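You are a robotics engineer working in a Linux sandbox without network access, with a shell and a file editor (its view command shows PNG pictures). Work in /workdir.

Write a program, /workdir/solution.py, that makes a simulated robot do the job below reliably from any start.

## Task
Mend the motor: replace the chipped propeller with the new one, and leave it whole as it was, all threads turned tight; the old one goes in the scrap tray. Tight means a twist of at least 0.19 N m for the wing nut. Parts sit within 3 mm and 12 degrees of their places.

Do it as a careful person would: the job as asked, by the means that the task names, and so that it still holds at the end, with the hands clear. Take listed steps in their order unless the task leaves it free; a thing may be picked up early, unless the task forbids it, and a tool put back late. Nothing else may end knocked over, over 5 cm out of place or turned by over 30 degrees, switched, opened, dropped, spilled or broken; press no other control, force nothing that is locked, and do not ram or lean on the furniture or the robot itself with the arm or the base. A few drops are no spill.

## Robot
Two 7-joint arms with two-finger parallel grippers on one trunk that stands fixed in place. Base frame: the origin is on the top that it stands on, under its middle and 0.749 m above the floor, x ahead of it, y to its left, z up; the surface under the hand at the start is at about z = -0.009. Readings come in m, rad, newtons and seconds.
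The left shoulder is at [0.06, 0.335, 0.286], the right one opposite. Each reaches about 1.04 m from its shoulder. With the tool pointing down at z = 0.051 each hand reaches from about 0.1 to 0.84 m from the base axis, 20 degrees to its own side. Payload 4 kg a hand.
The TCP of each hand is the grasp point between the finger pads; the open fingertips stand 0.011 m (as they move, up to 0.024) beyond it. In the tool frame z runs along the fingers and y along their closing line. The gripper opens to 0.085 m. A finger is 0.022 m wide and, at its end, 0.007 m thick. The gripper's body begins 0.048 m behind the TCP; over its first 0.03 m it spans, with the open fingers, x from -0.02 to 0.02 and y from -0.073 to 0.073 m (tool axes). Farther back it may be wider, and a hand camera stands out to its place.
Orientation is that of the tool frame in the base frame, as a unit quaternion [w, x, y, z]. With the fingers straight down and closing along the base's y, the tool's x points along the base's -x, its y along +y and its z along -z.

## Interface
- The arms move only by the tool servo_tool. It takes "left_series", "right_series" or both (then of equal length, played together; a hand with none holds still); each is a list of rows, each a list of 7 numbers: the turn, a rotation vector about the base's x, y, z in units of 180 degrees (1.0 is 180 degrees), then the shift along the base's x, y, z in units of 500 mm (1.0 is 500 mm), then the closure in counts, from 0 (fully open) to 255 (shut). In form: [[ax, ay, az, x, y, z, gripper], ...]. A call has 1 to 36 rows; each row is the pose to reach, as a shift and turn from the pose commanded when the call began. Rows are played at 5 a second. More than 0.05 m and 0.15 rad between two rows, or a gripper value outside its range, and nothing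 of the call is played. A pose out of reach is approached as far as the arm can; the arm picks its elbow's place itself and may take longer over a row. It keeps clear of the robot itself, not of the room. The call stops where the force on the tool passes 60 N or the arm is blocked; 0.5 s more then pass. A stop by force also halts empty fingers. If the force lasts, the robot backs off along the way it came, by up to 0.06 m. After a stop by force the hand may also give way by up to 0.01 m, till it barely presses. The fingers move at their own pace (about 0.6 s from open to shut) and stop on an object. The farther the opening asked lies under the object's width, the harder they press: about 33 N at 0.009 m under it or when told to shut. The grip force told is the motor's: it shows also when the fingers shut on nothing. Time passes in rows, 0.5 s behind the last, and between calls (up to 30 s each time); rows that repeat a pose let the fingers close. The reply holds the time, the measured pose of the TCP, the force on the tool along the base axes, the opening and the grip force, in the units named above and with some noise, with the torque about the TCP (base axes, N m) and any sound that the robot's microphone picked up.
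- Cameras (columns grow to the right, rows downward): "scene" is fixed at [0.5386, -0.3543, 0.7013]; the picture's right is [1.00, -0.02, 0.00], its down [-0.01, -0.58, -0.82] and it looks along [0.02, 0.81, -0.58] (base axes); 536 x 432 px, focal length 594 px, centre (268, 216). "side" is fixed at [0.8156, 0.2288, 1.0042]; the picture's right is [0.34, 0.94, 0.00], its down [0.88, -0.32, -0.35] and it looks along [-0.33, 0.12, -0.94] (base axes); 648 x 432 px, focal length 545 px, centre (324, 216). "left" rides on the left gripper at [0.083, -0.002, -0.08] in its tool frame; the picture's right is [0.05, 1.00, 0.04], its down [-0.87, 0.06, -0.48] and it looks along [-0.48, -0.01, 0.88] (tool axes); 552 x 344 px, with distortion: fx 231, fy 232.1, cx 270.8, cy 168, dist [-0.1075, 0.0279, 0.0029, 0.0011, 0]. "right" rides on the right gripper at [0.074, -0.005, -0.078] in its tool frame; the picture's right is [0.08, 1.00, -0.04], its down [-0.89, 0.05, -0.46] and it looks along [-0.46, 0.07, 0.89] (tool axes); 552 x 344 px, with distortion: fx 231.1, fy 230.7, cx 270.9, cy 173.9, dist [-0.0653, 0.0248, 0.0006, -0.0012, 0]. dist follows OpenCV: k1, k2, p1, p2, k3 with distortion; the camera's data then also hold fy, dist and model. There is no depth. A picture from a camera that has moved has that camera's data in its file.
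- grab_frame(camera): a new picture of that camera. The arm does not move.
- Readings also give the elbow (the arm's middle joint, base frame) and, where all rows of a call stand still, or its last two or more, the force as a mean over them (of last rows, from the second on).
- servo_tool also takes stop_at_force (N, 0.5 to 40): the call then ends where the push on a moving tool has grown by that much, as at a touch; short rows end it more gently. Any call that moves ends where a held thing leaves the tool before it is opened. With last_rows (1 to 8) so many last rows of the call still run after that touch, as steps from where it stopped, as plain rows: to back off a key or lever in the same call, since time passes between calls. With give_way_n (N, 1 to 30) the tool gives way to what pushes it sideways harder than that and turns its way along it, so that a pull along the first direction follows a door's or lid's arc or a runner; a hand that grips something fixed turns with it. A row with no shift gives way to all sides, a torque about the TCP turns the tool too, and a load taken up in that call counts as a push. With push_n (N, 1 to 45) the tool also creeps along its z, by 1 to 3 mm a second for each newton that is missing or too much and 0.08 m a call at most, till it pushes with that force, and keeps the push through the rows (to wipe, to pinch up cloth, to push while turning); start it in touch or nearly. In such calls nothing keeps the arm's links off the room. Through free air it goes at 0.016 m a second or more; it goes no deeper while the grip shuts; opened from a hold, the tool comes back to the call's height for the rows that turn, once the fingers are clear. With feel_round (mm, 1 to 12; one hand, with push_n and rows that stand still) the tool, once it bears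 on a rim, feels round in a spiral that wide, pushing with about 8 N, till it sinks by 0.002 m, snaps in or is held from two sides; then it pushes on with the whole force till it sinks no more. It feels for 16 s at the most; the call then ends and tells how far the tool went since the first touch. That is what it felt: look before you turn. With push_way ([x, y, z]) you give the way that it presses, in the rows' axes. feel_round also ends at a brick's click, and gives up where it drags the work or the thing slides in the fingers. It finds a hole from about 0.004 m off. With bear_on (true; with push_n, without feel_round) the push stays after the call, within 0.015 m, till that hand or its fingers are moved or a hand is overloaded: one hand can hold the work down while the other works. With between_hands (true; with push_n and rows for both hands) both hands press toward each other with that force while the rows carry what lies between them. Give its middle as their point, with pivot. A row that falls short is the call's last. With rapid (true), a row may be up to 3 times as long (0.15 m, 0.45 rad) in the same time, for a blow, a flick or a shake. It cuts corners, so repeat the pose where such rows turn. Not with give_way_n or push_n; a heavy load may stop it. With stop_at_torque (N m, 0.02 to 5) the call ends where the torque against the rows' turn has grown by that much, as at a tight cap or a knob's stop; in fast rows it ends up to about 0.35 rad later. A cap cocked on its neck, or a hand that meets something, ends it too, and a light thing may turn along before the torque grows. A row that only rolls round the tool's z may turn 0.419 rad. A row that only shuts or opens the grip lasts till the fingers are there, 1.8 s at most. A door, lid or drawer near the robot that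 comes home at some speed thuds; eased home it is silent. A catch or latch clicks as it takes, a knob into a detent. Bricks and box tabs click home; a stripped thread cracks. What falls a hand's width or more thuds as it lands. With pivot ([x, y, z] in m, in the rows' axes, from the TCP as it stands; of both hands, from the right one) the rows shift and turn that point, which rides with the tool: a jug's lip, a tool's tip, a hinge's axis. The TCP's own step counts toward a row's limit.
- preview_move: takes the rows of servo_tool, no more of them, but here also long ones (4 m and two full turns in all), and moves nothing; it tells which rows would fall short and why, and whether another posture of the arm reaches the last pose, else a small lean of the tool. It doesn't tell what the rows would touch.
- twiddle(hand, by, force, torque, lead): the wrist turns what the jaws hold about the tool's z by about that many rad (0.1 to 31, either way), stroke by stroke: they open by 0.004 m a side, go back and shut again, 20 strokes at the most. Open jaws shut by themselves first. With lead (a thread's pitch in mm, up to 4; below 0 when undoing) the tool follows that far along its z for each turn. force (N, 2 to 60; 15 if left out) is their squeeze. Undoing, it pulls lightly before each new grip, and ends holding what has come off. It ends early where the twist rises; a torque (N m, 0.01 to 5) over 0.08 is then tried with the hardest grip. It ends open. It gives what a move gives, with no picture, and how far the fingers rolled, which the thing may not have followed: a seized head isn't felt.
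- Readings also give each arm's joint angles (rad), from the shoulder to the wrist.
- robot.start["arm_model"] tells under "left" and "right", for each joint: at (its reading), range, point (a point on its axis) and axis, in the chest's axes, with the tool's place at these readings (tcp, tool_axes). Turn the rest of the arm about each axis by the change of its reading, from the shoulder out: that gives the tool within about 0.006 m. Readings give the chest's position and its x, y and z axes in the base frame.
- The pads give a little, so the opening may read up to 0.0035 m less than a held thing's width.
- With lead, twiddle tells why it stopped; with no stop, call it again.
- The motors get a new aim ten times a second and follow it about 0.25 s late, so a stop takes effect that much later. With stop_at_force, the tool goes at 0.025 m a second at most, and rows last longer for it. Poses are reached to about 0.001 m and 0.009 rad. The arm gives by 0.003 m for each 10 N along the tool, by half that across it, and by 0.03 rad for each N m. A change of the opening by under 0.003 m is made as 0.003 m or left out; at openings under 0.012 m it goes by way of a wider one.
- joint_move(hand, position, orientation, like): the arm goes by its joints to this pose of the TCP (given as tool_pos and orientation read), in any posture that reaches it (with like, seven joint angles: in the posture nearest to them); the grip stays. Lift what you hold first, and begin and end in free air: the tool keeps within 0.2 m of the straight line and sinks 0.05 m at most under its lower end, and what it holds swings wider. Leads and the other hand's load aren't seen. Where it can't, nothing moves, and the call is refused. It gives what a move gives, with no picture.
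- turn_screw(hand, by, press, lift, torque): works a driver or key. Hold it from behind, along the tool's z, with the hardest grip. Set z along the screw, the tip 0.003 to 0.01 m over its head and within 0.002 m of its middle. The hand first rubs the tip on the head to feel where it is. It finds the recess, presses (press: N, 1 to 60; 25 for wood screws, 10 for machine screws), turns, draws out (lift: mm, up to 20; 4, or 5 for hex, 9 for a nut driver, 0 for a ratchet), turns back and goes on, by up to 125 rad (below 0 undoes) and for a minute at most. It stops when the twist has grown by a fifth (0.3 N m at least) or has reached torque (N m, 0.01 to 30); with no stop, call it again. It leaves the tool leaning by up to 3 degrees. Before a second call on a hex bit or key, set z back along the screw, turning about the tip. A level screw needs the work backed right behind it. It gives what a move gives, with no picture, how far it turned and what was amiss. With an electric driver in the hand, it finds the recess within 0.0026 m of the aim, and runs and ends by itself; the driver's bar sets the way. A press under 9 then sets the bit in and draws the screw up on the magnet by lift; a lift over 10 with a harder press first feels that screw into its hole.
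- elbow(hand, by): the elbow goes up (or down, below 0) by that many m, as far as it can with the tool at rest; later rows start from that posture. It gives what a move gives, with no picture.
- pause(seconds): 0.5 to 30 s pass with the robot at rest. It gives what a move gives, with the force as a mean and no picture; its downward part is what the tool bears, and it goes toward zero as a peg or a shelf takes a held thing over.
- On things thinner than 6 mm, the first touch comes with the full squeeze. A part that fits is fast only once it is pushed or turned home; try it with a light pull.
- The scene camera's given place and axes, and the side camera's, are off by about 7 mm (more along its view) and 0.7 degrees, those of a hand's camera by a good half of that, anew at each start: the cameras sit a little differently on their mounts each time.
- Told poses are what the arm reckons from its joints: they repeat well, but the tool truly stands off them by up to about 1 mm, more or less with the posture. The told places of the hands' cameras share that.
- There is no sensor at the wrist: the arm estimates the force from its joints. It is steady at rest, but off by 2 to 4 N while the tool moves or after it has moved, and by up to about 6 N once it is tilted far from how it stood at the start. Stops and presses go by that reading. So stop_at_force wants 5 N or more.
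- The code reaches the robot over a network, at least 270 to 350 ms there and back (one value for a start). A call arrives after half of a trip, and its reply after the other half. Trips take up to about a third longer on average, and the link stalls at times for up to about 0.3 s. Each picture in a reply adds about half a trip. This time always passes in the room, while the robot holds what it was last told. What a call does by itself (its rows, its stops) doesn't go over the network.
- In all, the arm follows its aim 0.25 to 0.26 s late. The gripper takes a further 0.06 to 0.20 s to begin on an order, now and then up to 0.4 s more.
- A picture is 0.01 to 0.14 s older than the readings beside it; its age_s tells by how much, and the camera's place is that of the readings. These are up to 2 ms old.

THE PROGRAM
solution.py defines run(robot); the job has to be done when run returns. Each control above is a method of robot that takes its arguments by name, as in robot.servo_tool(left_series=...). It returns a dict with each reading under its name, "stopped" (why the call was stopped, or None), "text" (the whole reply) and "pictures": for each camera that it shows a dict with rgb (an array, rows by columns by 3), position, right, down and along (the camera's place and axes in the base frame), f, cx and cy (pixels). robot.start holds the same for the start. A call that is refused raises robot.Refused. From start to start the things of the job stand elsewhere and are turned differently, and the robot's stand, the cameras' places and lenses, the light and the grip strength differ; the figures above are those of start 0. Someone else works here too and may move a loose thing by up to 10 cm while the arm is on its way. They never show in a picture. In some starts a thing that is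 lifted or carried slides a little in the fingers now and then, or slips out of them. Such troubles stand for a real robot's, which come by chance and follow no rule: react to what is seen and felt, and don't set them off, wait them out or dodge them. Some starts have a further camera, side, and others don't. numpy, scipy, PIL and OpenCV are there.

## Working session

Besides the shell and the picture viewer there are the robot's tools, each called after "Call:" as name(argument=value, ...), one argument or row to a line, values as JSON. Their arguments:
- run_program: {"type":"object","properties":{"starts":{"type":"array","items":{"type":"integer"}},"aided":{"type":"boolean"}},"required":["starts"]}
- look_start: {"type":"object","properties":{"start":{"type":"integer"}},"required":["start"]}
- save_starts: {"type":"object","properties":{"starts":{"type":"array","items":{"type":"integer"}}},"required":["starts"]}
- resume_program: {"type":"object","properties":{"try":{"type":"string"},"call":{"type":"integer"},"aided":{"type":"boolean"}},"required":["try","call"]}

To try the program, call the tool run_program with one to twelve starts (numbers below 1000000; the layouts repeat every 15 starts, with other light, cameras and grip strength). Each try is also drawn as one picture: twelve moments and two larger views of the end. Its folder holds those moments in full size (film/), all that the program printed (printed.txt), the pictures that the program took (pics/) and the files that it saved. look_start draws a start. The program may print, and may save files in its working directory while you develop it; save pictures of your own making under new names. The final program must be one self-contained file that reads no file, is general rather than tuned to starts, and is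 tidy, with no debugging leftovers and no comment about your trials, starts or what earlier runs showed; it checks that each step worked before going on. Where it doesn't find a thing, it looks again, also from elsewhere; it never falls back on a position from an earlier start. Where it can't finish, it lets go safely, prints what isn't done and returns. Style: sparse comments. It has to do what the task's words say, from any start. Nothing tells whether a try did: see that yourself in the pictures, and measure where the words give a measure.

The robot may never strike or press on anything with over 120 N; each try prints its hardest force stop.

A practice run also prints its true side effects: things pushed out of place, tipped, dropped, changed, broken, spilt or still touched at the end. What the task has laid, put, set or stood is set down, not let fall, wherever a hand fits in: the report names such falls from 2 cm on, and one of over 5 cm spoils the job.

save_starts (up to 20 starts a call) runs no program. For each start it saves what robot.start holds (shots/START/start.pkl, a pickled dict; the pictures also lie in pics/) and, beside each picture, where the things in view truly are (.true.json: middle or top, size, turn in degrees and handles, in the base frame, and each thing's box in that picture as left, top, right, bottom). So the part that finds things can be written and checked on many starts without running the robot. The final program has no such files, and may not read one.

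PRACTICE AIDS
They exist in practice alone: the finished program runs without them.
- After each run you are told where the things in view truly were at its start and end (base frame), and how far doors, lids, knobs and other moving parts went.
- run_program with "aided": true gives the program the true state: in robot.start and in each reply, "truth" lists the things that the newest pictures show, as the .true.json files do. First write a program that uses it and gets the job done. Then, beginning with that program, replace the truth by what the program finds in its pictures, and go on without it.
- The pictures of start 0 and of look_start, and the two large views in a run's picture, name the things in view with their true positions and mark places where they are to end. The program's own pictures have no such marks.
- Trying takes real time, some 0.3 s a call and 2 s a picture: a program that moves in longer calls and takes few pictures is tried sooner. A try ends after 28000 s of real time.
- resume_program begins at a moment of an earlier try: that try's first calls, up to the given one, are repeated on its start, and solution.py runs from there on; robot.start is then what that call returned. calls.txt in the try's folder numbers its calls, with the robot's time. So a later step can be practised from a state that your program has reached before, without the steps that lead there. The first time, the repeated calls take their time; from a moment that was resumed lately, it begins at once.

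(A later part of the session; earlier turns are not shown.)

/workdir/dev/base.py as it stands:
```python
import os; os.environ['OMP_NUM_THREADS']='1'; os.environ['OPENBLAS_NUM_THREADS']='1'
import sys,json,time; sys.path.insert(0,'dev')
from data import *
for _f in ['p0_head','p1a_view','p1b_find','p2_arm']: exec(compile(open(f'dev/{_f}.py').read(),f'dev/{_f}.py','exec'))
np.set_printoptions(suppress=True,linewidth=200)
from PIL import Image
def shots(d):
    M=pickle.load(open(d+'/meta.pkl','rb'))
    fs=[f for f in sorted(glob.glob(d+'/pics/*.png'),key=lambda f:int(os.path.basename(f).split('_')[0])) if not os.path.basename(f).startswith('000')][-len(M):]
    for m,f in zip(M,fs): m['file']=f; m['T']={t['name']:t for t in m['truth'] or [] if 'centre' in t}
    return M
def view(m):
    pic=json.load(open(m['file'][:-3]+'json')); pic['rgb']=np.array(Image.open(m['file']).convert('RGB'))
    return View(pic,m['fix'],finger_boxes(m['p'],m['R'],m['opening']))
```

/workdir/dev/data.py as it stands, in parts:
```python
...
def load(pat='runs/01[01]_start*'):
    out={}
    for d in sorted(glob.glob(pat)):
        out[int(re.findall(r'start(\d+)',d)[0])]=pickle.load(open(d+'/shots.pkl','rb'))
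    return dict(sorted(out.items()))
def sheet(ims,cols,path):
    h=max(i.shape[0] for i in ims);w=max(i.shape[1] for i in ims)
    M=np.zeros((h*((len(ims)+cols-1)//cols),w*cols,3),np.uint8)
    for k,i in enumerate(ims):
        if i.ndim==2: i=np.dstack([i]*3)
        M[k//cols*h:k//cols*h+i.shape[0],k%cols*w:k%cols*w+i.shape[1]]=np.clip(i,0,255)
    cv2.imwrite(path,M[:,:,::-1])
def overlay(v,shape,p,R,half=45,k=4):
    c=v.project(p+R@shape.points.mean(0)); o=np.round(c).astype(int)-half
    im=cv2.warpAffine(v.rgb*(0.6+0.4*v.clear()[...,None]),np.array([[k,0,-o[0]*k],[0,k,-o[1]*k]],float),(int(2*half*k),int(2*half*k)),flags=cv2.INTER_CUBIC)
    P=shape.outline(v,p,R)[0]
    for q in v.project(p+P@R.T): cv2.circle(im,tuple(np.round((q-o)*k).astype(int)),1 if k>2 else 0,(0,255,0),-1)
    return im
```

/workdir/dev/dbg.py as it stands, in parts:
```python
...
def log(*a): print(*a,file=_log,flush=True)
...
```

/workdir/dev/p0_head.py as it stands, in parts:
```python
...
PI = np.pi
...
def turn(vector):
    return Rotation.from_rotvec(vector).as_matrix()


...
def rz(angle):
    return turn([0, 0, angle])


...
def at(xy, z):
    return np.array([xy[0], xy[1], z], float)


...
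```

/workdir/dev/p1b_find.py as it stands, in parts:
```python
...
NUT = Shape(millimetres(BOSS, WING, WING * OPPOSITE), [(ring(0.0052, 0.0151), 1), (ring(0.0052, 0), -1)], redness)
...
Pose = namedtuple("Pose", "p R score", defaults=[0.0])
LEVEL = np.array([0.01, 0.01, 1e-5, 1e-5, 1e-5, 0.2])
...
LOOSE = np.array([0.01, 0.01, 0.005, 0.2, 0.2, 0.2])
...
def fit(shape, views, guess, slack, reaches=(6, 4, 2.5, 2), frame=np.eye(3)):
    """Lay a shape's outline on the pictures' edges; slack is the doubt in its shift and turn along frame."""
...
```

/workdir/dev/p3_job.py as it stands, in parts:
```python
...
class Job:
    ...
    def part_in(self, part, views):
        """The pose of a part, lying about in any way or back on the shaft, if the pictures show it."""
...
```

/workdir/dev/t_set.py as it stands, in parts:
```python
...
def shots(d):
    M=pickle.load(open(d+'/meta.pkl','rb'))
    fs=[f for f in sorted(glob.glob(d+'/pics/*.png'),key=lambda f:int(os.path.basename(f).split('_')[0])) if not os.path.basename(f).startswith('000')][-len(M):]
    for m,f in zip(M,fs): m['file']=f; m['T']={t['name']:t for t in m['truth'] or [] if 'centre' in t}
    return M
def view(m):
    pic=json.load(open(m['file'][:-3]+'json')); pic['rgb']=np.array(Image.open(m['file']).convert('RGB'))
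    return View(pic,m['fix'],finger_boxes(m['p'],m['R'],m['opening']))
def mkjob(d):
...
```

```bash
cd /workdir && for s in 531 532; do echo "=== $s"; tail -14 runs/103_start$s/log.txt | cut -c1-250; done; echo === 524;  awk '/STATE put_wing nut/{f=1} f' runs/103_start524/log.txt | grep -E "== |STATE|part_in|again|BLOCKED|DROPPED|regard" | cut -c1-150 | head -70
```

```text
=== 531
   DROPPED t=1725.4 p [ 0.2197 -0.6433  0.1816] err [-0.   0.2 -0. ] yaw 117.1 roll 0.00 lean [ 0.1 -0.3] F [-2.  -0.2 -0.6] Mz -0.08 open 0.0  
STATE drop1726 t=1726.9 [-0.716  0.276  0.487  2.014 -0.171  0.888  0.195]
part_in wing nut #178 [ 0.1928 -0.7214  0.0162] yaw 29.7 tilt 0.0 score 0.50 ERR [-0.2 -0.4  6.2] yaw 4.7 tilt 180
part_in wing nut #178 [ 0.1931 -0.7214  0.0101] yaw 25.0 tilt 180.0 score 0.56 ERR [ 0.1 -0.4  0.1] yaw -0.0 tilt 180
== take wing nut
   go t=1762.7 p [ 0.2222 -0.784   0.1816] err [-0.2  0.3 -0. ] yaw 114.8 roll 0.09 lean [30.  13.6] F [-1.5  0.9  0.8] Mz -0.18 open 0.0564  
again wing nut #179 [ 0.1943 -0.7226  0.0101] yaw 31.2 tilt 180.0 score 0.44 ERR [ 1.3 -1.6  0.1] yaw 6.2 tilt 180
   reach t=1767.1 p [ 0.2308 -0.7817  0.1165] err [ 0.5  0.3 -0.5] yaw 120.6 roll 0.18 lean [28.2 16.9] F [-2.3  0.6  0.9] Mz -0.17 open 0.0564  
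again wing nut #180 [ 0.1954 -0.726   0.0101] yaw 24.9 tilt 180.0 score 0.36 ERR [ 2.4 -5.   0.1] yaw -0.1 tilt 180
   reach t=1770.9 p [ 0.2122 -0.7618  0.0705] err [ 0.2  0.  -0.4] yaw 114.7 roll 0.10 lean [30.  14.1] F [-0.3  0.2  0.5] Mz 0.01 open 0.0564  
again wing nut #181 [ 0.1949 -0.7261  0.0101] yaw 24.1 tilt 180.0 score 0.27 ERR [ 1.9 -5.1  0.1] yaw -0.9 tilt 180
   go t=1773.6 p [ 0.2347 -0.8074  0.1506] err [0.5 1.4 0.5] yaw 114.8 roll 0.09 lean [29.9 14. ] F [-1.6  1.3 -0.5] Mz -0.27 open 0.0564  ['the right forearm leant on something, up to 17 N']
STATE drop1773 t=1773.6 [-1.009  1.119  0.639  0.745 -0.403  1.953  0.312]
   go t=1775.7 p [ 0.2344 -0.7916  0.1531] err [0. 0. 0.] yaw 114.7 roll 0.07 lean [30.8 14. ] F [-0.6  0.   0.2] Mz 0.02 open 0.0564 stopped in row 3 (right hand): the arm was blocked (forearm on something outside); the commanded pose is now the mea
=== 532
   eased t=679.7 p [0.6153 0.3101 0.023 ] err [-0.2 -0.1 -0.5] yaw -156.2 roll 0.45 lean [0.2 0. ] F [ 0.8 -0.6 -0.3] Mz 0.12 open 0.0441  
   closed t=681.4 p [0.6153 0.3101 0.0232] err [-0.2 -0.1 -0.3] yaw -156.2 roll 0.45 lean [0.2 0. ] F [ 0.9 -0.6 -0.1] Mz 0.12 open 0.0441  
   go t=682.8 p [0.6158 0.3103 0.0352] err [0.5 0.2 0. ] yaw -156.2 roll 0.45 lean [0.2 0. ] F [ 1.3 -0.7  0.1] Mz 0.08 open 0.0441  
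   go t=684.8 p [0.6164 0.3097 0.1308] err [ 0.5 -0.2  0.6] yaw -156.2 roll 0.45 lean [0.2 0. ] F [0.8 0.4 0.1] Mz -0.08 open 0.0441  
== put wing nut
   go t=686.4 p [0.616  0.3097 0.1781] err [ 0.1 -0.2  0.1] yaw -156.2 roll 0.45 lean [0.2 0. ] F [ 1.2 -0.9 -1.9] Mz -0.03 open 0.0441  
   go t=689.2 p [0.4484 0.4119 0.1779] err [ 0.1 -0.4 -0.1] yaw -167.8 roll 0.00 lean [-0.   0.1] F [ 1.7  0.6 -2.7] Mz 0.07 open 0.0441  
   DROPPED t=693.4 p [0.4483 0.412  0.1777] err [ 0.  -0.3 -0.3] yaw -168.3 roll 0.00 lean [-0.   0.1] F [ 1.8  0.6 -1.6] Mz 0.1 open 0.0  
STATE drop695 t=695.0 [-0.253  0.363 -0.056  1.866  0.024  0.916 -0.017]
part_in wing nut #77 [0.2325 0.658  0.0092] yaw 5.2 tilt 18.2 score 0.44 ERR [-243.5   -4.     3.2] yaw 50.2 tilt 90
part_in wing nut #77 [0.4751 0.6632 0.0068] yaw 134.0 tilt 90.6 score 0.62 ERR [-0.9  1.2  0.8] yaw -1.0 tilt 90
== take wing nut
   go t=731.3 p [0.4985 0.6834 0.1799] err [0. 0. 0.] yaw -140.8 roll 0.01 lean [-14.8  15.1] F [ 1.1 -1.6 -0.2] Mz -0.04 open 0.0679 stopped in row 24 (left hand): the arm was blocked (forearm on something outside); the commanded pose is now the mea
   go t=733.0 p [0.5058 0.6897 0.2121] err [0. 0. 0.] yaw -140.8 roll 0.01 lean [-14.8  15.1] F [ 1.5 -0.5  1.2] Mz -0.01 open 0.0679 stopped in row 4 (left hand): the arm was blocked (forearm on something outside); the commanded pose is now the meas
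=== 524
STATE put_wing nut t=1677.8 [-2.861 -0.398 -2.082  1.496 -0.349  1.452 -2.018]
== take wing nut
again wing nut #242 [0.5233 0.238  0.0034] yaw 90.7 tilt 0.0 score 0.79 ERR [0.3 0.  0.4] yaw 0.7 tilt 0
again wing nut #243 [0.5229 0.2377 0.0034] yaw 89.9 tilt 0.0 score 0.79 ERR [-0.1 -0.3  0.4] yaw -0.1 tilt 0
again wing nut #244 [0.5227 0.2378 0.0034] yaw 90.1 tilt 0.0 score 0.83 ERR [-0.3 -0.2  0.4] yaw 0.1 tilt 0
== put wing nut
   DROPPED t=1709.4 p [0.4688 0.3349 0.1749] err [-0.2 -0.1 -0. ] yaw -179.2 roll -0.00 lean [ 0.  -0.1] F [ 1.   0.9 -0.6] Mz -0.28 open 0.0  
STATE drop1711 t=1711.0 [-2.635 -0.496 -2.321  1.82  -0.426  1.009  0.471]
part_in wing nut #247 [0.4633 0.1688 0.0034] yaw 100.8 tilt 0.0 score 0.56 
part_in wing nut #247 [0.4633 0.169  0.0034] yaw 101.0 tilt 180.0 score 0.68 
== take wing nut
again wing nut #248 [0.4641 0.1705 0.0034] yaw 101.3 tilt 180.0 score 0.73 
again wing nut #249 [0.4632 0.1704 0.0034] yaw 100.4 tilt 180.0 score 0.77 
again wing nut #250 [0.4633 0.1701 0.0034] yaw 100.7 tilt 180.0 score 0.78 
again wing nut #251 [0.463  0.1701 0.0034] yaw 100.9 tilt 180.0 score 0.75 
regard wing nut #253 [0.5238 0.2387 0.0358] yaw 120.3 tilt 89.9 score 0.77 ERR [-0.2 -0.3 -2.2] yaw 0.3 tilt 90
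again wing nut #254 [0.5252 0.2345 0.0064] yaw 124.2 tilt 71.3 score 0.64 ERR [-0.8 -0.5  3.4] yaw 5.2 tilt 90
again wing nut #255 [0.5278 0.2357 0.0063] yaw 124.2 tilt 72.7 score 0.60 ERR [1.8 0.7 3.3] yaw 5.2 tilt 90
again wing nut #256 [0.5312 0.237  0.0045] yaw 118.2 tilt 85.5 score 0.53 ERR [5.2 2.  1.5] yaw -0.8 tilt 90
   BLOCKED at -10.0
part_in wing nut #259 [0.5281 0.2295 0.0098] yaw 125.7 tilt 10.5 score 0.38 ERR [ 0.1 -1.5  6.8] yaw 4.7 tilt 90
part_in wing nut #259 [0.5286 0.2303 0.0052] yaw 122.0 tilt 89.5 score 0.64 ERR [ 0.6 -0.7  2.2] yaw 1.0 tilt 90
again wing nut #260 [0.5288 0.2313 0.006 ] yaw 117.4 tilt 75.1 score 0.63 ERR [0.8 0.3 3. ] yaw -3.6 tilt 90
again wing nut #261 [0.5294 0.2317 0.0061] yaw 122.8 tilt 73.8 score 0.62 ERR [1.4 0.7 3.1] yaw 1.8 tilt 90
again wing nut #262 [0.5322 0.2333 0.0044] yaw 120.5 tilt 85.8 score 0.59 ERR [4.2 2.3 1.4] yaw -0.5 tilt 90
   BLOCKED at -10.0
part_in wing nut #265 [0.5232 0.2353 0.0091] yaw 98.7 tilt 0.0 score 0.36 ERR [ 0.2 -2.7  6.1] yaw -18.3 tilt 90
part_in wing nut #265 [0.5234 0.2366 0.0048] yaw 118.0 tilt 90.1 score 0.62 ERR [ 0.4 -1.4  1.8] yaw 1.0 tilt 90
part_in wing nut #268 [0.5231 0.2254 0.0096] yaw 126.1 tilt 10.9 score 0.38 ERR [ 0.1 -2.6  6.6] yaw 6.1 tilt 90
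part_in wing nut #268 [0.5235 0.2265 0.0047] yaw 120.7 tilt 89.3 score 0.64 ERR [ 0.5 -1.5  1.7] yaw 0.7 tilt 90
again wing nut #269 [0.5226 0.2279 0.0061] yaw 121.4 tilt 73.8 score 0.64 ERR [-0.4 -0.1  3.1] yaw 1.4 tilt 90
again wing nut #270 [0.5246 0.2281 0.0061] yaw 120.9 tilt 73.7 score 0.61 ERR [1.6 0.1 3.1] yaw 0.9 tilt 90
again wing nut #271 [0.5283 0.2293 0.0044] yaw 115.2 tilt 86.0 score 0.54 ERR [5.3 1.3 1.4] yaw -4.8 tilt 90
   BLOCKED at -10.0
part_in wing nut #274 [0.521  0.23   0.0112] yaw 87.8 tilt 11.3 score 0.37 ERR [-0.  -3.   8.2] yaw -20.2 tilt 90
part_in wing nut #274 [0.5214 0.2316 0.0051] yaw 108.2 tilt 91.1 score 0.64 ERR [ 0.4 -1.4  2.1] yaw 0.2 tilt 90
again wing nut #275 [0.5217 0.2322 0.0057] yaw 104.0 tilt 77.5 score 0.60 ERR [ 0.7 -0.8  2.7] yaw -4.0 tilt 90
again wing nut #276 [0.5227 0.2325 0.006 ] yaw 108.4 tilt 74.9 score 0.64 ERR [ 1.7 -0.5  3. ] yaw 0.4 tilt 90
again wing nut #277 [0.5262 0.2333 0.0045] yaw 107.2 tilt 85.2 score 0.57 ERR [5.2 0.3 1.5] yaw -0.8 tilt 90
   BLOCKED at -10.0
part_in wing nut #280 [0.5193 0.2366 0.0103] yaw 81.6 tilt 10.1 score 0.36 ERR [ 0.3 -2.4  7.3] yaw -18.4 tilt 90
part_in wing nut #280 [0.5198 0.2376 0.0047] yaw 100.0 tilt 90.1 score 0.64 ERR [ 0.8 -1.4  1.7] yaw -0.0 tilt 90
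again wing nut #281 [0.5195 0.2382 0.0055] yaw 95.3 tilt 78.8 score 0.60 ERR [ 0.5 -0.8  2.5] yaw -4.7 tilt 90
again wing nut #282 [0.5207 0.2384 0.0059] yaw 100.0 tilt 75.8 score 0.65 ERR [ 1.7 -0.6  2.9] yaw 0.0 tilt 90
again wing nut #283 [0.5245 0.2383 0.0045] yaw 97.9 tilt 85.6 score 0.58 ERR [ 5.5 -0.7  1.5] yaw -2.1 tilt 90
   BLOCKED at -10.0
part_in wing nut #286 [0.5177 0.2438 0.01  ] yaw 98.8 tilt 10.7 score 0.35 ERR [-0.3 -2.2  7. ] yaw 6.8 tilt 90
part_in wing nut #286 [0.5186 0.2443 0.0049] yaw 91.5 tilt 90.8 score 0.63 ERR [ 0.6 -1.7  1.9] yaw -0.5 tilt 90
part_in wing nut #289 [0.2305 0.6958 0.0197] yaw 139.7 tilt 14.8 score 0.36 ERR [-288.5  462.8   16.7] yaw 47.7 tilt 90
part_in wing nut #289 [0.5199 0.232  0.0051] yaw 91.2 tilt 91.4 score 0.66 ERR [ 0.9 -1.   2.1] yaw -0.8 tilt 90
again wing nut #290 [0.5203 0.2331 0.0057] yaw 88.2 tilt 77.2 score 0.63 ERR [1.3 0.1 2.7] yaw -3.8 tilt 90
again wing nut #291 [0.5211 0.2329 0.0059] yaw 91.6 tilt 75.9 score 0.64 ERR [ 2.1 -0.1  2.9] yaw -0.4 tilt 90
again wing nut #292 [0.5246 0.2327 0.0045] yaw 91.1 tilt 85.6 score 0.58 ERR [ 5.6 -0.3  1.5] yaw -0.9 tilt 90
   DROPPED t=2195.1 p [0.5356 0.2322 0.028 ] err [0. 0. 0.] yaw 178.2 roll 0.17 lean [ 0.8 25.2] F [0.5 1.3 1.1] Mz 0.09 open 0.0203 stopped in row 3 
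STATE drop2198 t=2198.6 [ 0.253  1.035  0.26   0.897 -0.239  1.676 -0.007]
part_in wing nut #295 [0.5203 0.2397 0.0127] yaw 92.2 tilt 13.8 score 0.35 ERR [-0.7 -2.3  9.7] yaw 7.2 tilt 90
part_in wing nut #295 [0.5207 0.2407 0.005 ] yaw 85.4 tilt 88.7 score 0.60 ERR [-0.3 -1.3  2. ] yaw 0.4 tilt 90
== take wing nut
again wing nut #296 [0.521  0.2416 0.0058] yaw 84.3 tilt 76.1 score 0.62 ERR [-0.  -0.4  2.8] yaw -0.7 tilt 90
again wing nut #297 [0.5221 0.2408 0.0059] yaw 84.5 tilt 75.5 score 0.64 ERR [ 1.1 -1.2  2.9] yaw -0.5 tilt 90
again wing nut #298 [0.525  0.2402 0.0045] yaw 81.4 tilt 85.1 score 0.54 ERR [ 4.  -1.8  1.5] yaw -3.6 tilt 90
   BLOCKED at -10.0
part_in wing nut #301 [0.52   0.2475 0.0055] yaw 82.5 tilt 12.8 score 0.33 ERR [-1.  -1.5  2.5] yaw 5.5 tilt 90
part_in wing nut #301 [0.5213 0.2476 0.0053] yaw 78.2 tilt 85.7 score 0.60 ERR [ 0.3 -1.4  2.3] yaw 1.2 tilt 90
again wing nut #302 [0.5217 0.2485 0.0057] yaw 75.6 tilt 77.2 score 0.62 ERR [ 0.7 -0.5  2.7] yaw -1.4 tilt 90
again wing nut #303 [0.5228 0.2478 0.006 ] yaw 77.5 tilt 75.0 score 0.64 ERR [ 1.8 -1.2  3. ] yaw 0.5 tilt 90
again wing nut #304 [0.5254 0.2469 0.0045] yaw 76.2 tilt 85.5 score 0.56 ERR [ 4.4 -2.1  1.5] yaw -0.8 tilt 90
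   DROPPED t=2304.6 p [0.5359 0.2441 0.031 ] err [0.1 0.4 0.1] yaw 163.3 roll -0.11 lean [ 6.5 21.9] F [ 1.9  1.5 -0.6] Mz 0.05 open 0.0203  
STATE drop2308 t=2308.1 [ 0.284  0.977  0.199  0.979 -0.108  1.59   0.171]
part_in wing nut #307 [0.5254 0.2554 0.0034] yaw 93.9 tilt 0.0 score 0.35 ERR [-1.6 -1.6  0.4] yaw 25.9 tilt 90
```

```bash
cd /workdir && cat dev/t_part.py | head -40; ls runs/103_start524/pics | sed -n '1,6p;500,506p'; awk '/#259 /{f=1} f' runs/103_start524/log.txt | head -16 | cut -c1-220
```

```text
exec(open('dev/base.py').read())
import re
from multiprocessing import Pool
exec(compile(''.join(l for l in open('dev/p3_job.py') if not l.rstrip().endswith('#D')),'p3','exec'))
class Rb: start=pickle.load(open('shots/0/start.pkl','rb'))
def one(d):
    M=shots(d); out=[]
    if len(M)<10: return out
    ev=sorted({(m.group(1),int(m.group(2))) for m in re.finditer(r'^part_in (.*?) #(\d+)',open(d+'/log.txt').read(),re.M)},key=lambda e:e[1])
    for name,i in ev:
        ms=M[:3] if i==7 else M[i-2:i+1]
        for m in ms: m['fix']=M[-1]['fix']
        V=[view(m) for m in ms]; T={}
        for m in ms: T.update(m['T'])
        job=Job(Rb); job.bench=M[-1]['bench']; job.shaft=M[-1]['shaft']
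        for p in (job.old,job.new):
            if p.name!=name: p.pose=Pose(np.array(T.get(p.name,{'centre':[9,9,9]})['centre']),np.eye(3))
        part={p.name:p for p in(job.nut,job.washer,job.old,job.new)}[name]
        got=[]; ar=job.at_rest; job.at_rest=lambda a,b:(got.append(b),ar(a,b))[1]
        t0=time.process_time(); r=job.part_in(part,V); t0=time.process_time()-t0
        if i==7:
            tr=job.tray_in(V); out.append(("tray",span(tr.p,T["scrap tray"]["centre"])<0.006,round(tr.score,2),d[5:],i,True,[span(tr.p,T["scrap tray"]["centre"])]))
        g=got[0]; t=T.get({'washer':'zinc anode washer'}.get(name,name))
        e=np.linalg.norm(g.p-t['centre'])*1e3 if t else 999
        out.append((name,e<5,round(g.score,2),d[5:],i,bool(r),[round(Edges(v,part.shape,g.p,g.R,2).score(g.p,g.R),2) for v in V],round((g.p[2]-job.bench-part.stand(g.R))*1e3,1),round(t0,1)))
    return out
ds=[d for d in sorted(glob.glob('runs/01[89]_*')+glob.glob('runs/02[37]_*')) if '023_start111' not in d]
R=sum(Pool(2).map(one,ds),[])
for name in {r[0] for r in R}:
    for ok in (True,False):
        a=sorted((r for r in R if r[:2]==(name,ok)),reverse=not ok); print(name,ok,len(a))
        for r in a[:5]: print('    ',*r[2:6],np.array(r[6]),*r[7:])
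000_left.json
000_left.png
000_right.json
000_right.png
000_scene.json
000_scene.png
679_left.png
681_left.json
681_left.png
683_left.json
683_left.png
689_left.json
689_left.png
part_in wing nut #259 [0.5281 0.2295 0.0098] yaw 125.7 tilt 10.5 score 0.38 ERR [ 0.1 -1.5  6.8] yaw 4.7 tilt 90
part_in wing nut #259 [0.5286 0.2303 0.0052] yaw 122.0 tilt 89.5 score 0.64 ERR [ 0.6 -0.7  2.2] yaw 1.0 tilt 90
   go t=1855.9 p [0.5716 0.2564 0.1754] err [ 0.4 -0.3  0.5] yaw -148.5 roll 0.70 lean [-12.3  19.9] F [ 1.2  1.9 -0.3] Mz -0.01 open 0.0564  
again wing nut #260 [0.5288 0.2313 0.006 ] yaw 117.4 tilt 75.1 score 0.63 ERR [0.8 0.3 3. ] yaw -3.6 tilt 90
   reach t=1862.0 p [0.5557 0.241  0.0704] err [ 0.4 -0.  -0.3] yaw -159.6 roll 0.53 lean [-8.3 22.2] F [1.1 0.5 0.7] Mz -0.02 open 0.0564  
again wing nut #261 [0.5294 0.2317 0.0061] yaw 122.8 tilt 73.8 score 0.62 ERR [1.4 0.7 3.1] yaw 1.8 tilt 90
   reach t=1865.9 p [0.5357 0.2346 0.02  ] err [ 0.7  0.2 -0.4] yaw -154.9 roll 0.64 lean [-10.1  21.4] F [ 1.1  2.7 -0.5] Mz -0.01 open 0.0564  
again wing nut #262 [0.5322 0.2333 0.0044] yaw 120.5 tilt 85.8 score 0.59 ERR [4.2 2.3 1.4] yaw -0.5 tilt 90
   eased t=1869.4 p [0.5378 0.2364 0.0191] err [0.  0.2 0.3] yaw -152.6 roll 0.67 lean [-11.   21.1] F [-0.5  1.4  2. ] Mz 0.07 open 0.0445  
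   closed t=1871.5 p [0.5372 0.2364 0.0193] err [0. 0. 0.] yaw -152.5 roll 0.67 lean [-10.7  20.9] F [ 0.7  1.  -0.3] Mz 0.01 open 0.0221 stopped in row 1 (left hand): the held thing left the tool; the commanded pose is 
   BLOCKED at -10.0
   go t=1875.0 p [0.5704 0.2539 0.1065] err [-0.4  0.2  0.2] yaw -152.5 roll 0.63 lean [-10.7  20.8] F [0.6 2.5 0.2] Mz 0.01 open 0.0593  
   go t=1876.9 p [0.5705 0.2538 0.1754] err [-0.3  0.1  0.5] yaw -152.5 roll 0.63 lean [-10.7  20.8] F [-0.7  1.6 -1.1] Mz -0.1 open 0.0593  
part_in wing nut #265 [0.5232 0.2353 0.0091] yaw 98.7 tilt 0.0 score 0.36 ERR [ 0.2 -2.7  6.1] yaw -18.3 tilt 90
part_in wing nut #265 [0.5234 0.2366 0.0048] yaw 118.0 tilt 90.1 score 0.62 ERR [ 0.4 -1.4  1.8] yaw 1.0 tilt 90
   go t=1908.1 p [0.5231 0.236  0.1753] err [-0.3 -0.6  0.4] yaw 164.9 roll -0.06 lean [0.  0.1] F [ 1.1  0.4 -0.8] Mz 0.01 open 0.0  
```

```bash
cd /workdir && cat dev/t_ev.py | head -60; cat dev/x13.py; cat dev/callno.py
```

```text
from t_set import *
from multiprocessing import Pool
C=pickle.load(open('/workdir/dev/wset.pkl','rb'))
def one(i):
    c=C[i]; j=mkjob(c['state']); vs=[view(m) for m in c['ms']]; t=c['t']; t0=time.process_time()
    rec=[]; pn=j.proof_needed
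    def spy(part,pose,*a):
        r=pn(part,pose,*a); rec.append((pose,r)); return r
    j.proof_needed=spy
    f=j.part_in(j.washer,vs); dt=time.process_time()-t0
    kind='none' if not t else 'flat' if min(t['tilt'],180-t['tilt'])<10 else 'rim' if abs(t['tilt']-90)<10 else 'lean'
    err=None if not(f and t) else np.linalg.norm(f.p-t['centre'])*1e3
    res='miss' if not f else 'FALSE' if err is None or err>15 else 'off' if err>4.5 else 'ok'
    seen={id(p):(p,r) for p,r in rec}.values()
    s='%-16s h%.2f n%d %-4s %-5s %s | '%(c['name'],c['ms'][0]['p'][2]-j.bench,c['n'],kind,res,'' if err is None else '%.1f'%err+(' yaw %.0f'%np.degrees(wrap(yaw_of(f)-np.radians(t.get('yaw',-35)),PI)) if kind=='rim' else ''))+'; '.join('%s t%.0f %.2f/%.2f free%.0f'%('?' if not t else '%.0fmm'%(np.linalg.norm(p.p-t['centre'])*1e3),np.degrees(tilt_of(p)),p.score,r,j.free[j.cells(p.p)]*1e3) for p,r in seen)
    return kind,res,s,dt
if __name__=='__main__':
    with Pool(2) as p: R=p.map(one,[i for i,c in enumerate(C) if c['t'] and c['t']['centre'][2]>-0.1 if len(sys.argv)<2 or re.search(sys.argv[1],c['name'])],1)
    open('/tmp/ev.txt','w').write('\n'.join(r[2] for r in R)+'\n')
    from collections import Counter
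    print(sorted(Counter((k,r) for k,r,_,_ in R).items()),np.mean([r[3] for r in R]))
def run(robot):
    import glob
    fs=glob.glob('/workdir/runs/095_*/state_rim.pkl')+glob.glob('/workdir/runs/063_*/state_drop*')+glob.glob('/workdir/runs/09[6-9]_*/state_*')+glob.glob('/workdir/runs/1??_*/state_*')
    def miss(f):
        d=pickle.load(open(f,'rb'))
        return abs(d['time']-robot.start['time'])+sum(np.linalg.norm(a[0][0]-robot.start[s+'_tool_pos']) for a,s in zip(d['arms'],('left','right')))*30
    f=min(fs,key=miss); print(f,round(miss(f),2))
    job=restore(robot,f)
    for a in job.arms: a.aim=(a.p,a.R); a.width=a.opening
    try:
        job.find(job.washer)
        job.transfer(job.washer,job.mount,job.shaft_goals(job.washer))
        print('OK')
    except (Failed,robot.Refused) as e: print('FAILED',e)
    job.withdraw()
import sys,pickle,os
for f in sys.argv[1:]:
    t=pickle.load(open(f,'rb'))['time']; L=[l.split() for l in open(os.path.dirname(f)+'/calls.txt')]
    print(f,min(L,key=lambda l:abs(float(l[1])-t))[:2],t)
```

```bash
cd /workdir && cat dev/t_set.py; cat dev/base.py; cat dev/data.py
```

```text
import os; os.environ['OMP_NUM_THREADS']='1'; os.environ['OPENBLAS_NUM_THREADS']='1'
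import sys,json,time,glob,re,pickle; sys.path.insert(0,'/workdir/dev'); os.chdir('/tmp')
from data import sheet,overlay
for _f in ['p0_head','p1a_view','p1b_find','p2_arm','p3_job']:
    exec(compile(''.join(l if not l.endswith('#D\n') else '\n' for l in open(f'/workdir/dev/{_f}.py')),f'/workdir/dev/{_f}.py','exec'))
from PIL import Image
cv2.setNumThreads(0); np.set_printoptions(suppress=True,linewidth=200)
def shots(d):
    M=pickle.load(open(d+'/meta.pkl','rb'))
    fs=[f for f in sorted(glob.glob(d+'/pics/*.png'),key=lambda f:int(os.path.basename(f).split('_')[0])) if not os.path.basename(f).startswith('000')][-len(M):]
    for m,f in zip(M,fs): m['file']=f; m['T']={t['name']:t for t in m['truth'] or [] if 'centre' in t}
    return M
def view(m):
    pic=json.load(open(m['file'][:-3]+'json')); pic['rgb']=np.array(Image.open(m['file']).convert('RGB'))
    return View(pic,m['fix'],finger_boxes(m['p'],m['R'],m['opening']))
def mkjob(d):
    j=Job.__new__(Job)
    j.nut = Part("wing nut", NUT, 0.044, 0.017, [0, 90, 180, 270], NUT_SEAT)
    j.washer = Part("washer", WASHER, 0.028, 0.0215, np.arange(0, 360, 30), WASHER_SEAT)
    j.old = Part("chipped propeller", PROPELLER, 0.052, 0.011, [-15, 15, 165, 195], PROPELLER_SEAT)
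    j.new = Part("new propeller", PROPELLER, 0.052, 0.011, [-15, 15, 165, 195], PROPELLER_SEAT)
    back=lambda v:(Pose(*v[1]) if v[0]=='Pose' else None) if isinstance(v,tuple) and isinstance(v[0],str) else v
    for k,v in d['job'].items(): k=='obstacles' or setattr(j,k,back(v))
    for k,v in d['parts'].items(): getattr(j,k).pose=back(v)
    return j
def collect():
    C=[]
    for d in sorted(glob.glob('/workdir/runs/*')):
        if not os.path.exists(d+'/log.txt') or not os.path.exists(d+'/meta.pkl'): continue
        ks=sorted({int(k)-2 for k in re.findall(r'^part_in washer #(\d+)',open(d+'/log.txt').read(),re.M)})
        M=shots(d); ks+=[k for k,m in enumerate(M) if 'tag' in m and m['tag'][0] in('flat','rim')]
        S=[pickle.load(open(f,'rb')) for f in glob.glob(d+'/state_*')] if ks else []
        S=[s for s in S if 'clutter' in s['job'] and 'motor' in s['job'] and 'free' in s['job'] and isinstance(s['job']['motor'],tuple)]
        for k in ks:
            ss=[s for s in S if s['time']<=M[k]['time']]
            if not ss: continue
            T={}; [T.update(m['T']) for m in M[k:k+3]]
            if M[k]['truth'] is None: continue
            C.append(dict(name=os.path.basename(d).replace('start','')+'#%d'%k,ms=M[k:k+3],state=max(ss,key=lambda s:s['time']),t=T.get('zinc anode washer'),n=sum('zinc anode washer' in m['T'] for m in M[k:k+3])))
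    import t_rim as r
    j=r.job(); j.nut.pose=Pose(np.array([.544,.257,.001]),np.eye(3))
    plain=lambda v:('Pose',tuple(v)) if hasattr(v,'score') else v
    st=dict(job={k:plain(v) for k,v in j.__dict__.items() if k not in('nut','washer','old','new')},parts={k:plain(getattr(j,k).pose) for k in('nut','washer','old','new')})
    rest=[f for f in r.fs if int(f[-12:-9])>=155]
    for k in range(0,15,3):
        ms=[]
        for f in rest[k:k+3]:
            v=r.View(r.pic(f)); R=v.axes@r.CAMR.T; ms.append(dict(file=f,fix=j.fix,p=v.eye-R@r.CAMP,R=R,opening=0.085))
        C.append(dict(name='094_1035#%d'%k,ms=ms,state=st,t=dict(centre=np.array([.616,.292,.003]),tilt=90),n=3))
    pickle.dump(C,open('/workdir/dev/wset.pkl','wb')); print(len(C))
if __name__=='__main__': collect()
import os; os.environ['OMP_NUM_THREADS']='1'; os.environ['OPENBLAS_NUM_THREADS']='1'
import sys,json,time; sys.path.insert(0,'dev')
from data import *
for _f in ['p0_head','p1a_view','p1b_find','p2_arm']: exec(compile(open(f'dev/{_f}.py').read(),f'dev/{_f}.py','exec'))
np.set_printoptions(suppress=True,linewidth=200)
from PIL import Image
def shots(d):
    M=pickle.load(open(d+'/meta.pkl','rb'))
    fs=[f for f in sorted(glob.glob(d+'/pics/*.png'),key=lambda f:int(os.path.basename(f).split('_')[0])) if not os.path.basename(f).startswith('000')][-len(M):]
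    for m,f in zip(M,fs): m['file']=f; m['T']={t['name']:t for t in m['truth'] or [] if 'centre' in t}
    return M
def view(m):
    pic=json.load(open(m['file'][:-3]+'json')); pic['rgb']=np.array(Image.open(m['file']).convert('RGB'))
    return View(pic,m['fix'],finger_boxes(m['p'],m['R'],m['opening']))
import pickle,glob,re,numpy as np,cv2
def load(pat='runs/01[01]_start*'):
    out={}
    for d in sorted(glob.glob(pat)):
        out[int(re.findall(r'start(\d+)',d)[0])]=pickle.load(open(d+'/shots.pkl','rb'))
    return dict(sorted(out.items()))
def sheet(ims,cols,path):
    h=max(i.shape[0] for i in ims);w=max(i.shape[1] for i in ims)
    M=np.zeros((h*((len(ims)+cols-1)//cols),w*cols,3),np.uint8)
    for k,i in enumerate(ims):
        if i.ndim==2: i=np.dstack([i]*3)
        M[k//cols*h:k//cols*h+i.shape[0],k%cols*w:k%cols*w+i.shape[1]]=np.clip(i,0,255)
    cv2.imwrite(path,M[:,:,::-1])
def overlay(v,shape,p,R,half=45,k=4):
    c=v.project(p+R@shape.points.mean(0)); o=np.round(c).astype(int)-half
    im=cv2.warpAffine(v.rgb*(0.6+0.4*v.clear()[...,None]),np.array([[k,0,-o[0]*k],[0,k,-o[1]*k]],float),(int(2*half*k),int(2*half*k)),flags=cv2.INTER_CUBIC)
    P=shape.outline(v,p,R)[0]
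    for q in v.project(p+P@R.T): cv2.circle(im,tuple(np.round((q-o)*k).astype(int)),1 if k>2 else 0,(0,255,0),-1)
    return im
```

```bash
cd /workdir && cat > dev/t_ns.py <<'EOF'
from t_set import *
d='/workdir/runs/103_start524'; M=shots(d)
j=mkjob(pickle.load(open(d+'/state_drop1711.pkl','rb')))
vs=[view(m) for m in M[257:263]]
f=j.part_in(j.nut,vs[:3]); print(f.p,f.R.round(2),f.score,j.bench,M[259]['T']['wing nut'])
t=M[259]['T']['wing nut']; p=np.array(t['centre'])
out=[]
for flip in (0,PI):
  for roll in (-0.38,0,0.38):
    R=rz(np.radians(t['yaw'])+flip)@turn([PI/2,0,0])@rz(roll)
    g=fit(NUT,vs[:3],Pose(at(p,j.bench+0.0108),R),LEVEL); h=fit(NUT,vs[:3],Pose(at(p,j.bench+0.0108),R),LOOSE)
    print(flip,roll,round(g.score,2),((g.p-p)*1e3).round(1),round(h.score,2),((h.p-p)*1e3).round(1),h.R[2].round(2)); out.append(g)
g=max(out,key=lambda g:g.score)
sheet([overlay(v,NUT,q.p,q.R,half=h,k=200/2/h) for q in (f,g) for v,h in zip(vs,(25,25,25,33,50,70))],6,'/tmp/o.png')
EOF
python3 dev/t_ns.py
```

```text
[0.52856681 0.23026143 0.0051842 ] [[-0.47  0.24  0.85]
 [ 0.75 -0.4   0.53]
 [ 0.47  0.88  0.01]] 0.6353504066102359 -0.007066389993250183 {'name': 'wing nut', 'centre': [0.528, 0.231, 0.003], 'size': [0.044, 0.022, 0.021], 'yaw': 121.0, 'tilt': 90, 'foot_top_z': [-0.015, 0.021]}
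0 -0.38 0.46 [ 0.2 -0.1  0.7] 0.62 [ 0.   0.4 -1.7] [0.29 0.96 0.02]
0 0 0.52 [ 0.1 -0.3  0.7] 0.6 [ 0.5 -0.8 -0.1] [ 0.45  0.89 -0.04]
0 0.38 0.57 [ 0.3 -0.3  0.7] 0.61 [ 0.6 -0.8 -0.3] [ 0.46  0.89 -0.01]
3.141592653589793 -0.38 0.33 [2.4 0.2 0.7] 0.41 [2.3 0.3 0.4] [-0.46  0.89 -0.02]
3.141592653589793 0 0.26 [ 1.2 -0.6  0.7] 0.38 [ 2.   0.1 -0.3] [-0.44  0.89 -0.07]
3.141592653589793 0.38 0.27 [-0.4 -0.1  0.7] 0.28 [-1.4 -0.2 -6.4] [ 0.12  0.96 -0.27]
```

View /tmp/o.png

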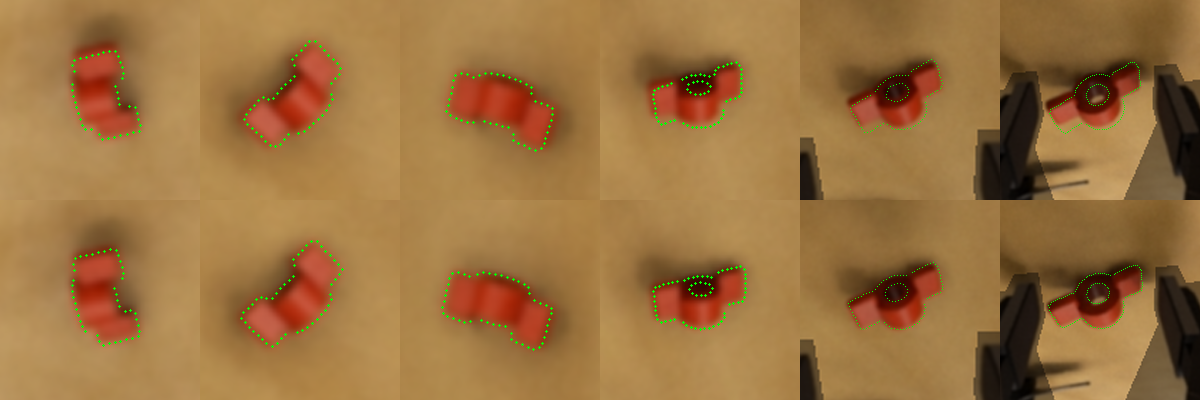

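```bash
cd /workdir && cat > dev/t_ns2.py <<'EOF'
import glob,re,os
rows=[]
for d in sorted(glob.glob('runs/*')):
    if not os.path.exists(d+'/log.txt') or int(d[5:8])<63: continue
    last=None; seq=[]
    for l in open(d+'/log.txt'):
        m=re.match(r'again wing nut #(\d+) .* tilt ([\d.]+) score ([\d.]+) ?(ERR \[.*\])?',l)
        if m: last=m
        elif l.startswith('again') or l.startswith('nut '): last=None
        m=re.match(r'\s+closed .* lean \[\s*(\S+)\s+(\S+?)\s*\].* open ([\d.]+)',l)
        if m and last and 50<float(last.group(2))<140:
            lean=(float(m.group(1))**2+float(m.group(2))**2)**.5
            seq.append('#%s t%.0f s%s lean%.0f open%.0f'%(last.group(1),float(last.group(2)),last.group(3),lean,float(m.group(3))*1e3)); last=None
    if seq: print(d[5:],' | '.join(seq))
EOF
python3 dev/t_ns2.py | cut -c1-330; echo; for r in 055 082 094; do for d in runs/${r}_*; do echo -n "$(basename $d): "; grep -h "looking" $d/printed.txt | sed 's/The //; s/ is not.*//' | tr '\n' ','; echo; done; done | grep ","
```

```text
063_start422 #48 t89 s0.49 lean23 open20 | #54 t90 s0.50 lean25 open43 | #60 t90 s0.51 lean26 open43 | #66 t88 s0.42 lean25 open43
063_start424 #96 t79 s0.37 lean30 open43 | #112 t90 s0.64 lean33 open43
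063_start427 #90 t92 s0.71 lean42 open43
063_start431 #25 t74 s0.46 lean3 open31 | #31 t76 s0.45 lean2 open30 | #37 t76 s0.46 lean2 open31 | #46 t90 s0.80 lean1 open43 | #49 t88 s0.68 lean6 open27 | #101 t73 s0.36 lean6 open33 | #107 t76 s0.40 lean4 open33 | #113 t77 s0.45 lean3 open33 | #122 t75 s0.43 lean2 open30 | #128 t76 s0.47 lean3 open20 | #134 t74 s0.42 lean2 o
063_start432 #24 t92 s0.82 lean0 open27 | #73 t89 s0.74 lean32 open43 | #79 t89 s0.75 lean31 open43 | #85 t90 s0.79 lean1 open43
069_start428 #35 t88 s0.60 lean24 open43
081_start437 #85 t76 s0.54 lean2 open32 | #91 t76 s0.52 lean3 open31 | #100 t72 s0.50 lean2 open30 | #106 t90 s0.72 lean2 open43
081_start440 #76 t92 s0.51 lean0 open44
081_start446 #25 t89 s0.57 lean19 open20 | #31 t89 s0.66 lean22 open43
081_start448 #101 t90 s0.77 lean5 open44
081_start449 #25 t80 s0.48 lean17 open31 | #31 t80 s0.45 lean18 open43
092_start496 #25 t87 s0.58 lean27 open43
093_start503 #67 t88 s0.77 lean29 open43
103_start523 #146 t74 s0.43 lean14 open32 | #152 t134 s0.29 lean9 open33 | #166 t123 s0.32 lean1 open31
103_start524 #256 t86 s0.53 lean24 open31 | #262 t86 s0.59 lean23 open22 | #271 t86 s0.54 lean23 open20 | #277 t85 s0.57 lean25 open20 | #283 t86 s0.58 lean24 open20 | #292 t86 s0.58 lean26 open43 | #298 t85 s0.54 lean23 open20 | #304 t86 s0.56 lean23 open43 | #310 t86 s0.60 lean20 open20 | #316 t86 s0.58 lean21 open43 | #322 t8
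103_start525 #54 t90 s0.73 lean28 open43
103_start526 #63 t89 s0.63 lean33 open43 | #89 t91 s0.71 lean1 open21 | #94 t89 s0.76 lean24 open44 | #122 t89 s0.78 lean27 open43
103_start527 #66 t94 s0.54 lean16 open15 | #72 t88 s0.54 lean2 open32 | #81 t90 s0.80 lean5 open43 | #87 t88 s0.57 lean27 open43 | #117 t87 s0.39 lean30 open21 | #122 t82 s0.39 lean24 open46 | #137 t75 s0.48 lean5 open44
103_start528 #57 t97 s0.60 lean20 open43 | #68 t90 s0.77 lean24 open43 | #106 t89 s0.45 lean27 open43
103_start530 #81 t89 s0.69 lean26 open43
103_start531 #85 t87 s0.56 lean28 open43 | #92 t87 s0.57 lean28 open43 | #99 t87 s0.56 lean28 open32 | #106 t86 s0.53 lean27 open32 | #116 t87 s0.58 lean28 open32 | #123 t87 s0.52 lean28 open32 | #130 t84 s0.55 lean27 open32 | #140 t83 s0.54 lean28 open32 | #147 t87 s0.54 lean27 open32 | #154 t85 s0.57 lean27 open32 | #160 t90 s
103_start532 #52 t54 s0.37 lean20 open44 | #63 t91 s0.78 lean10 open43 | #69 t91 s0.64 lean42 open43

055_start1001: washer,wing nut,wing nut,wing nut,wing nut,wing nut,wing nut,
055_start1002: new propeller,wing nut,
055_start1006: wing nut,
055_start1008: new propeller,
055_start1009: wing nut,
055_start1011: wing nut,new propeller,
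082_start1014: washer,washer,wing nut,
082_start1016: wing nut,
082_start1019: new propeller,
082_start1022: new propeller,wing nut,wing nut,
082_start1023: wing nut,wing nut,wing nut,wing nut,wing nut,wing nut,
094_start1025: wing nut,wing nut,wing nut,wing nut,
094_start1026: new propeller,
094_start1033: wing nut,new propeller,washer,
094_start1034: wing nut,wing nut,
094_start1035: washer,
```

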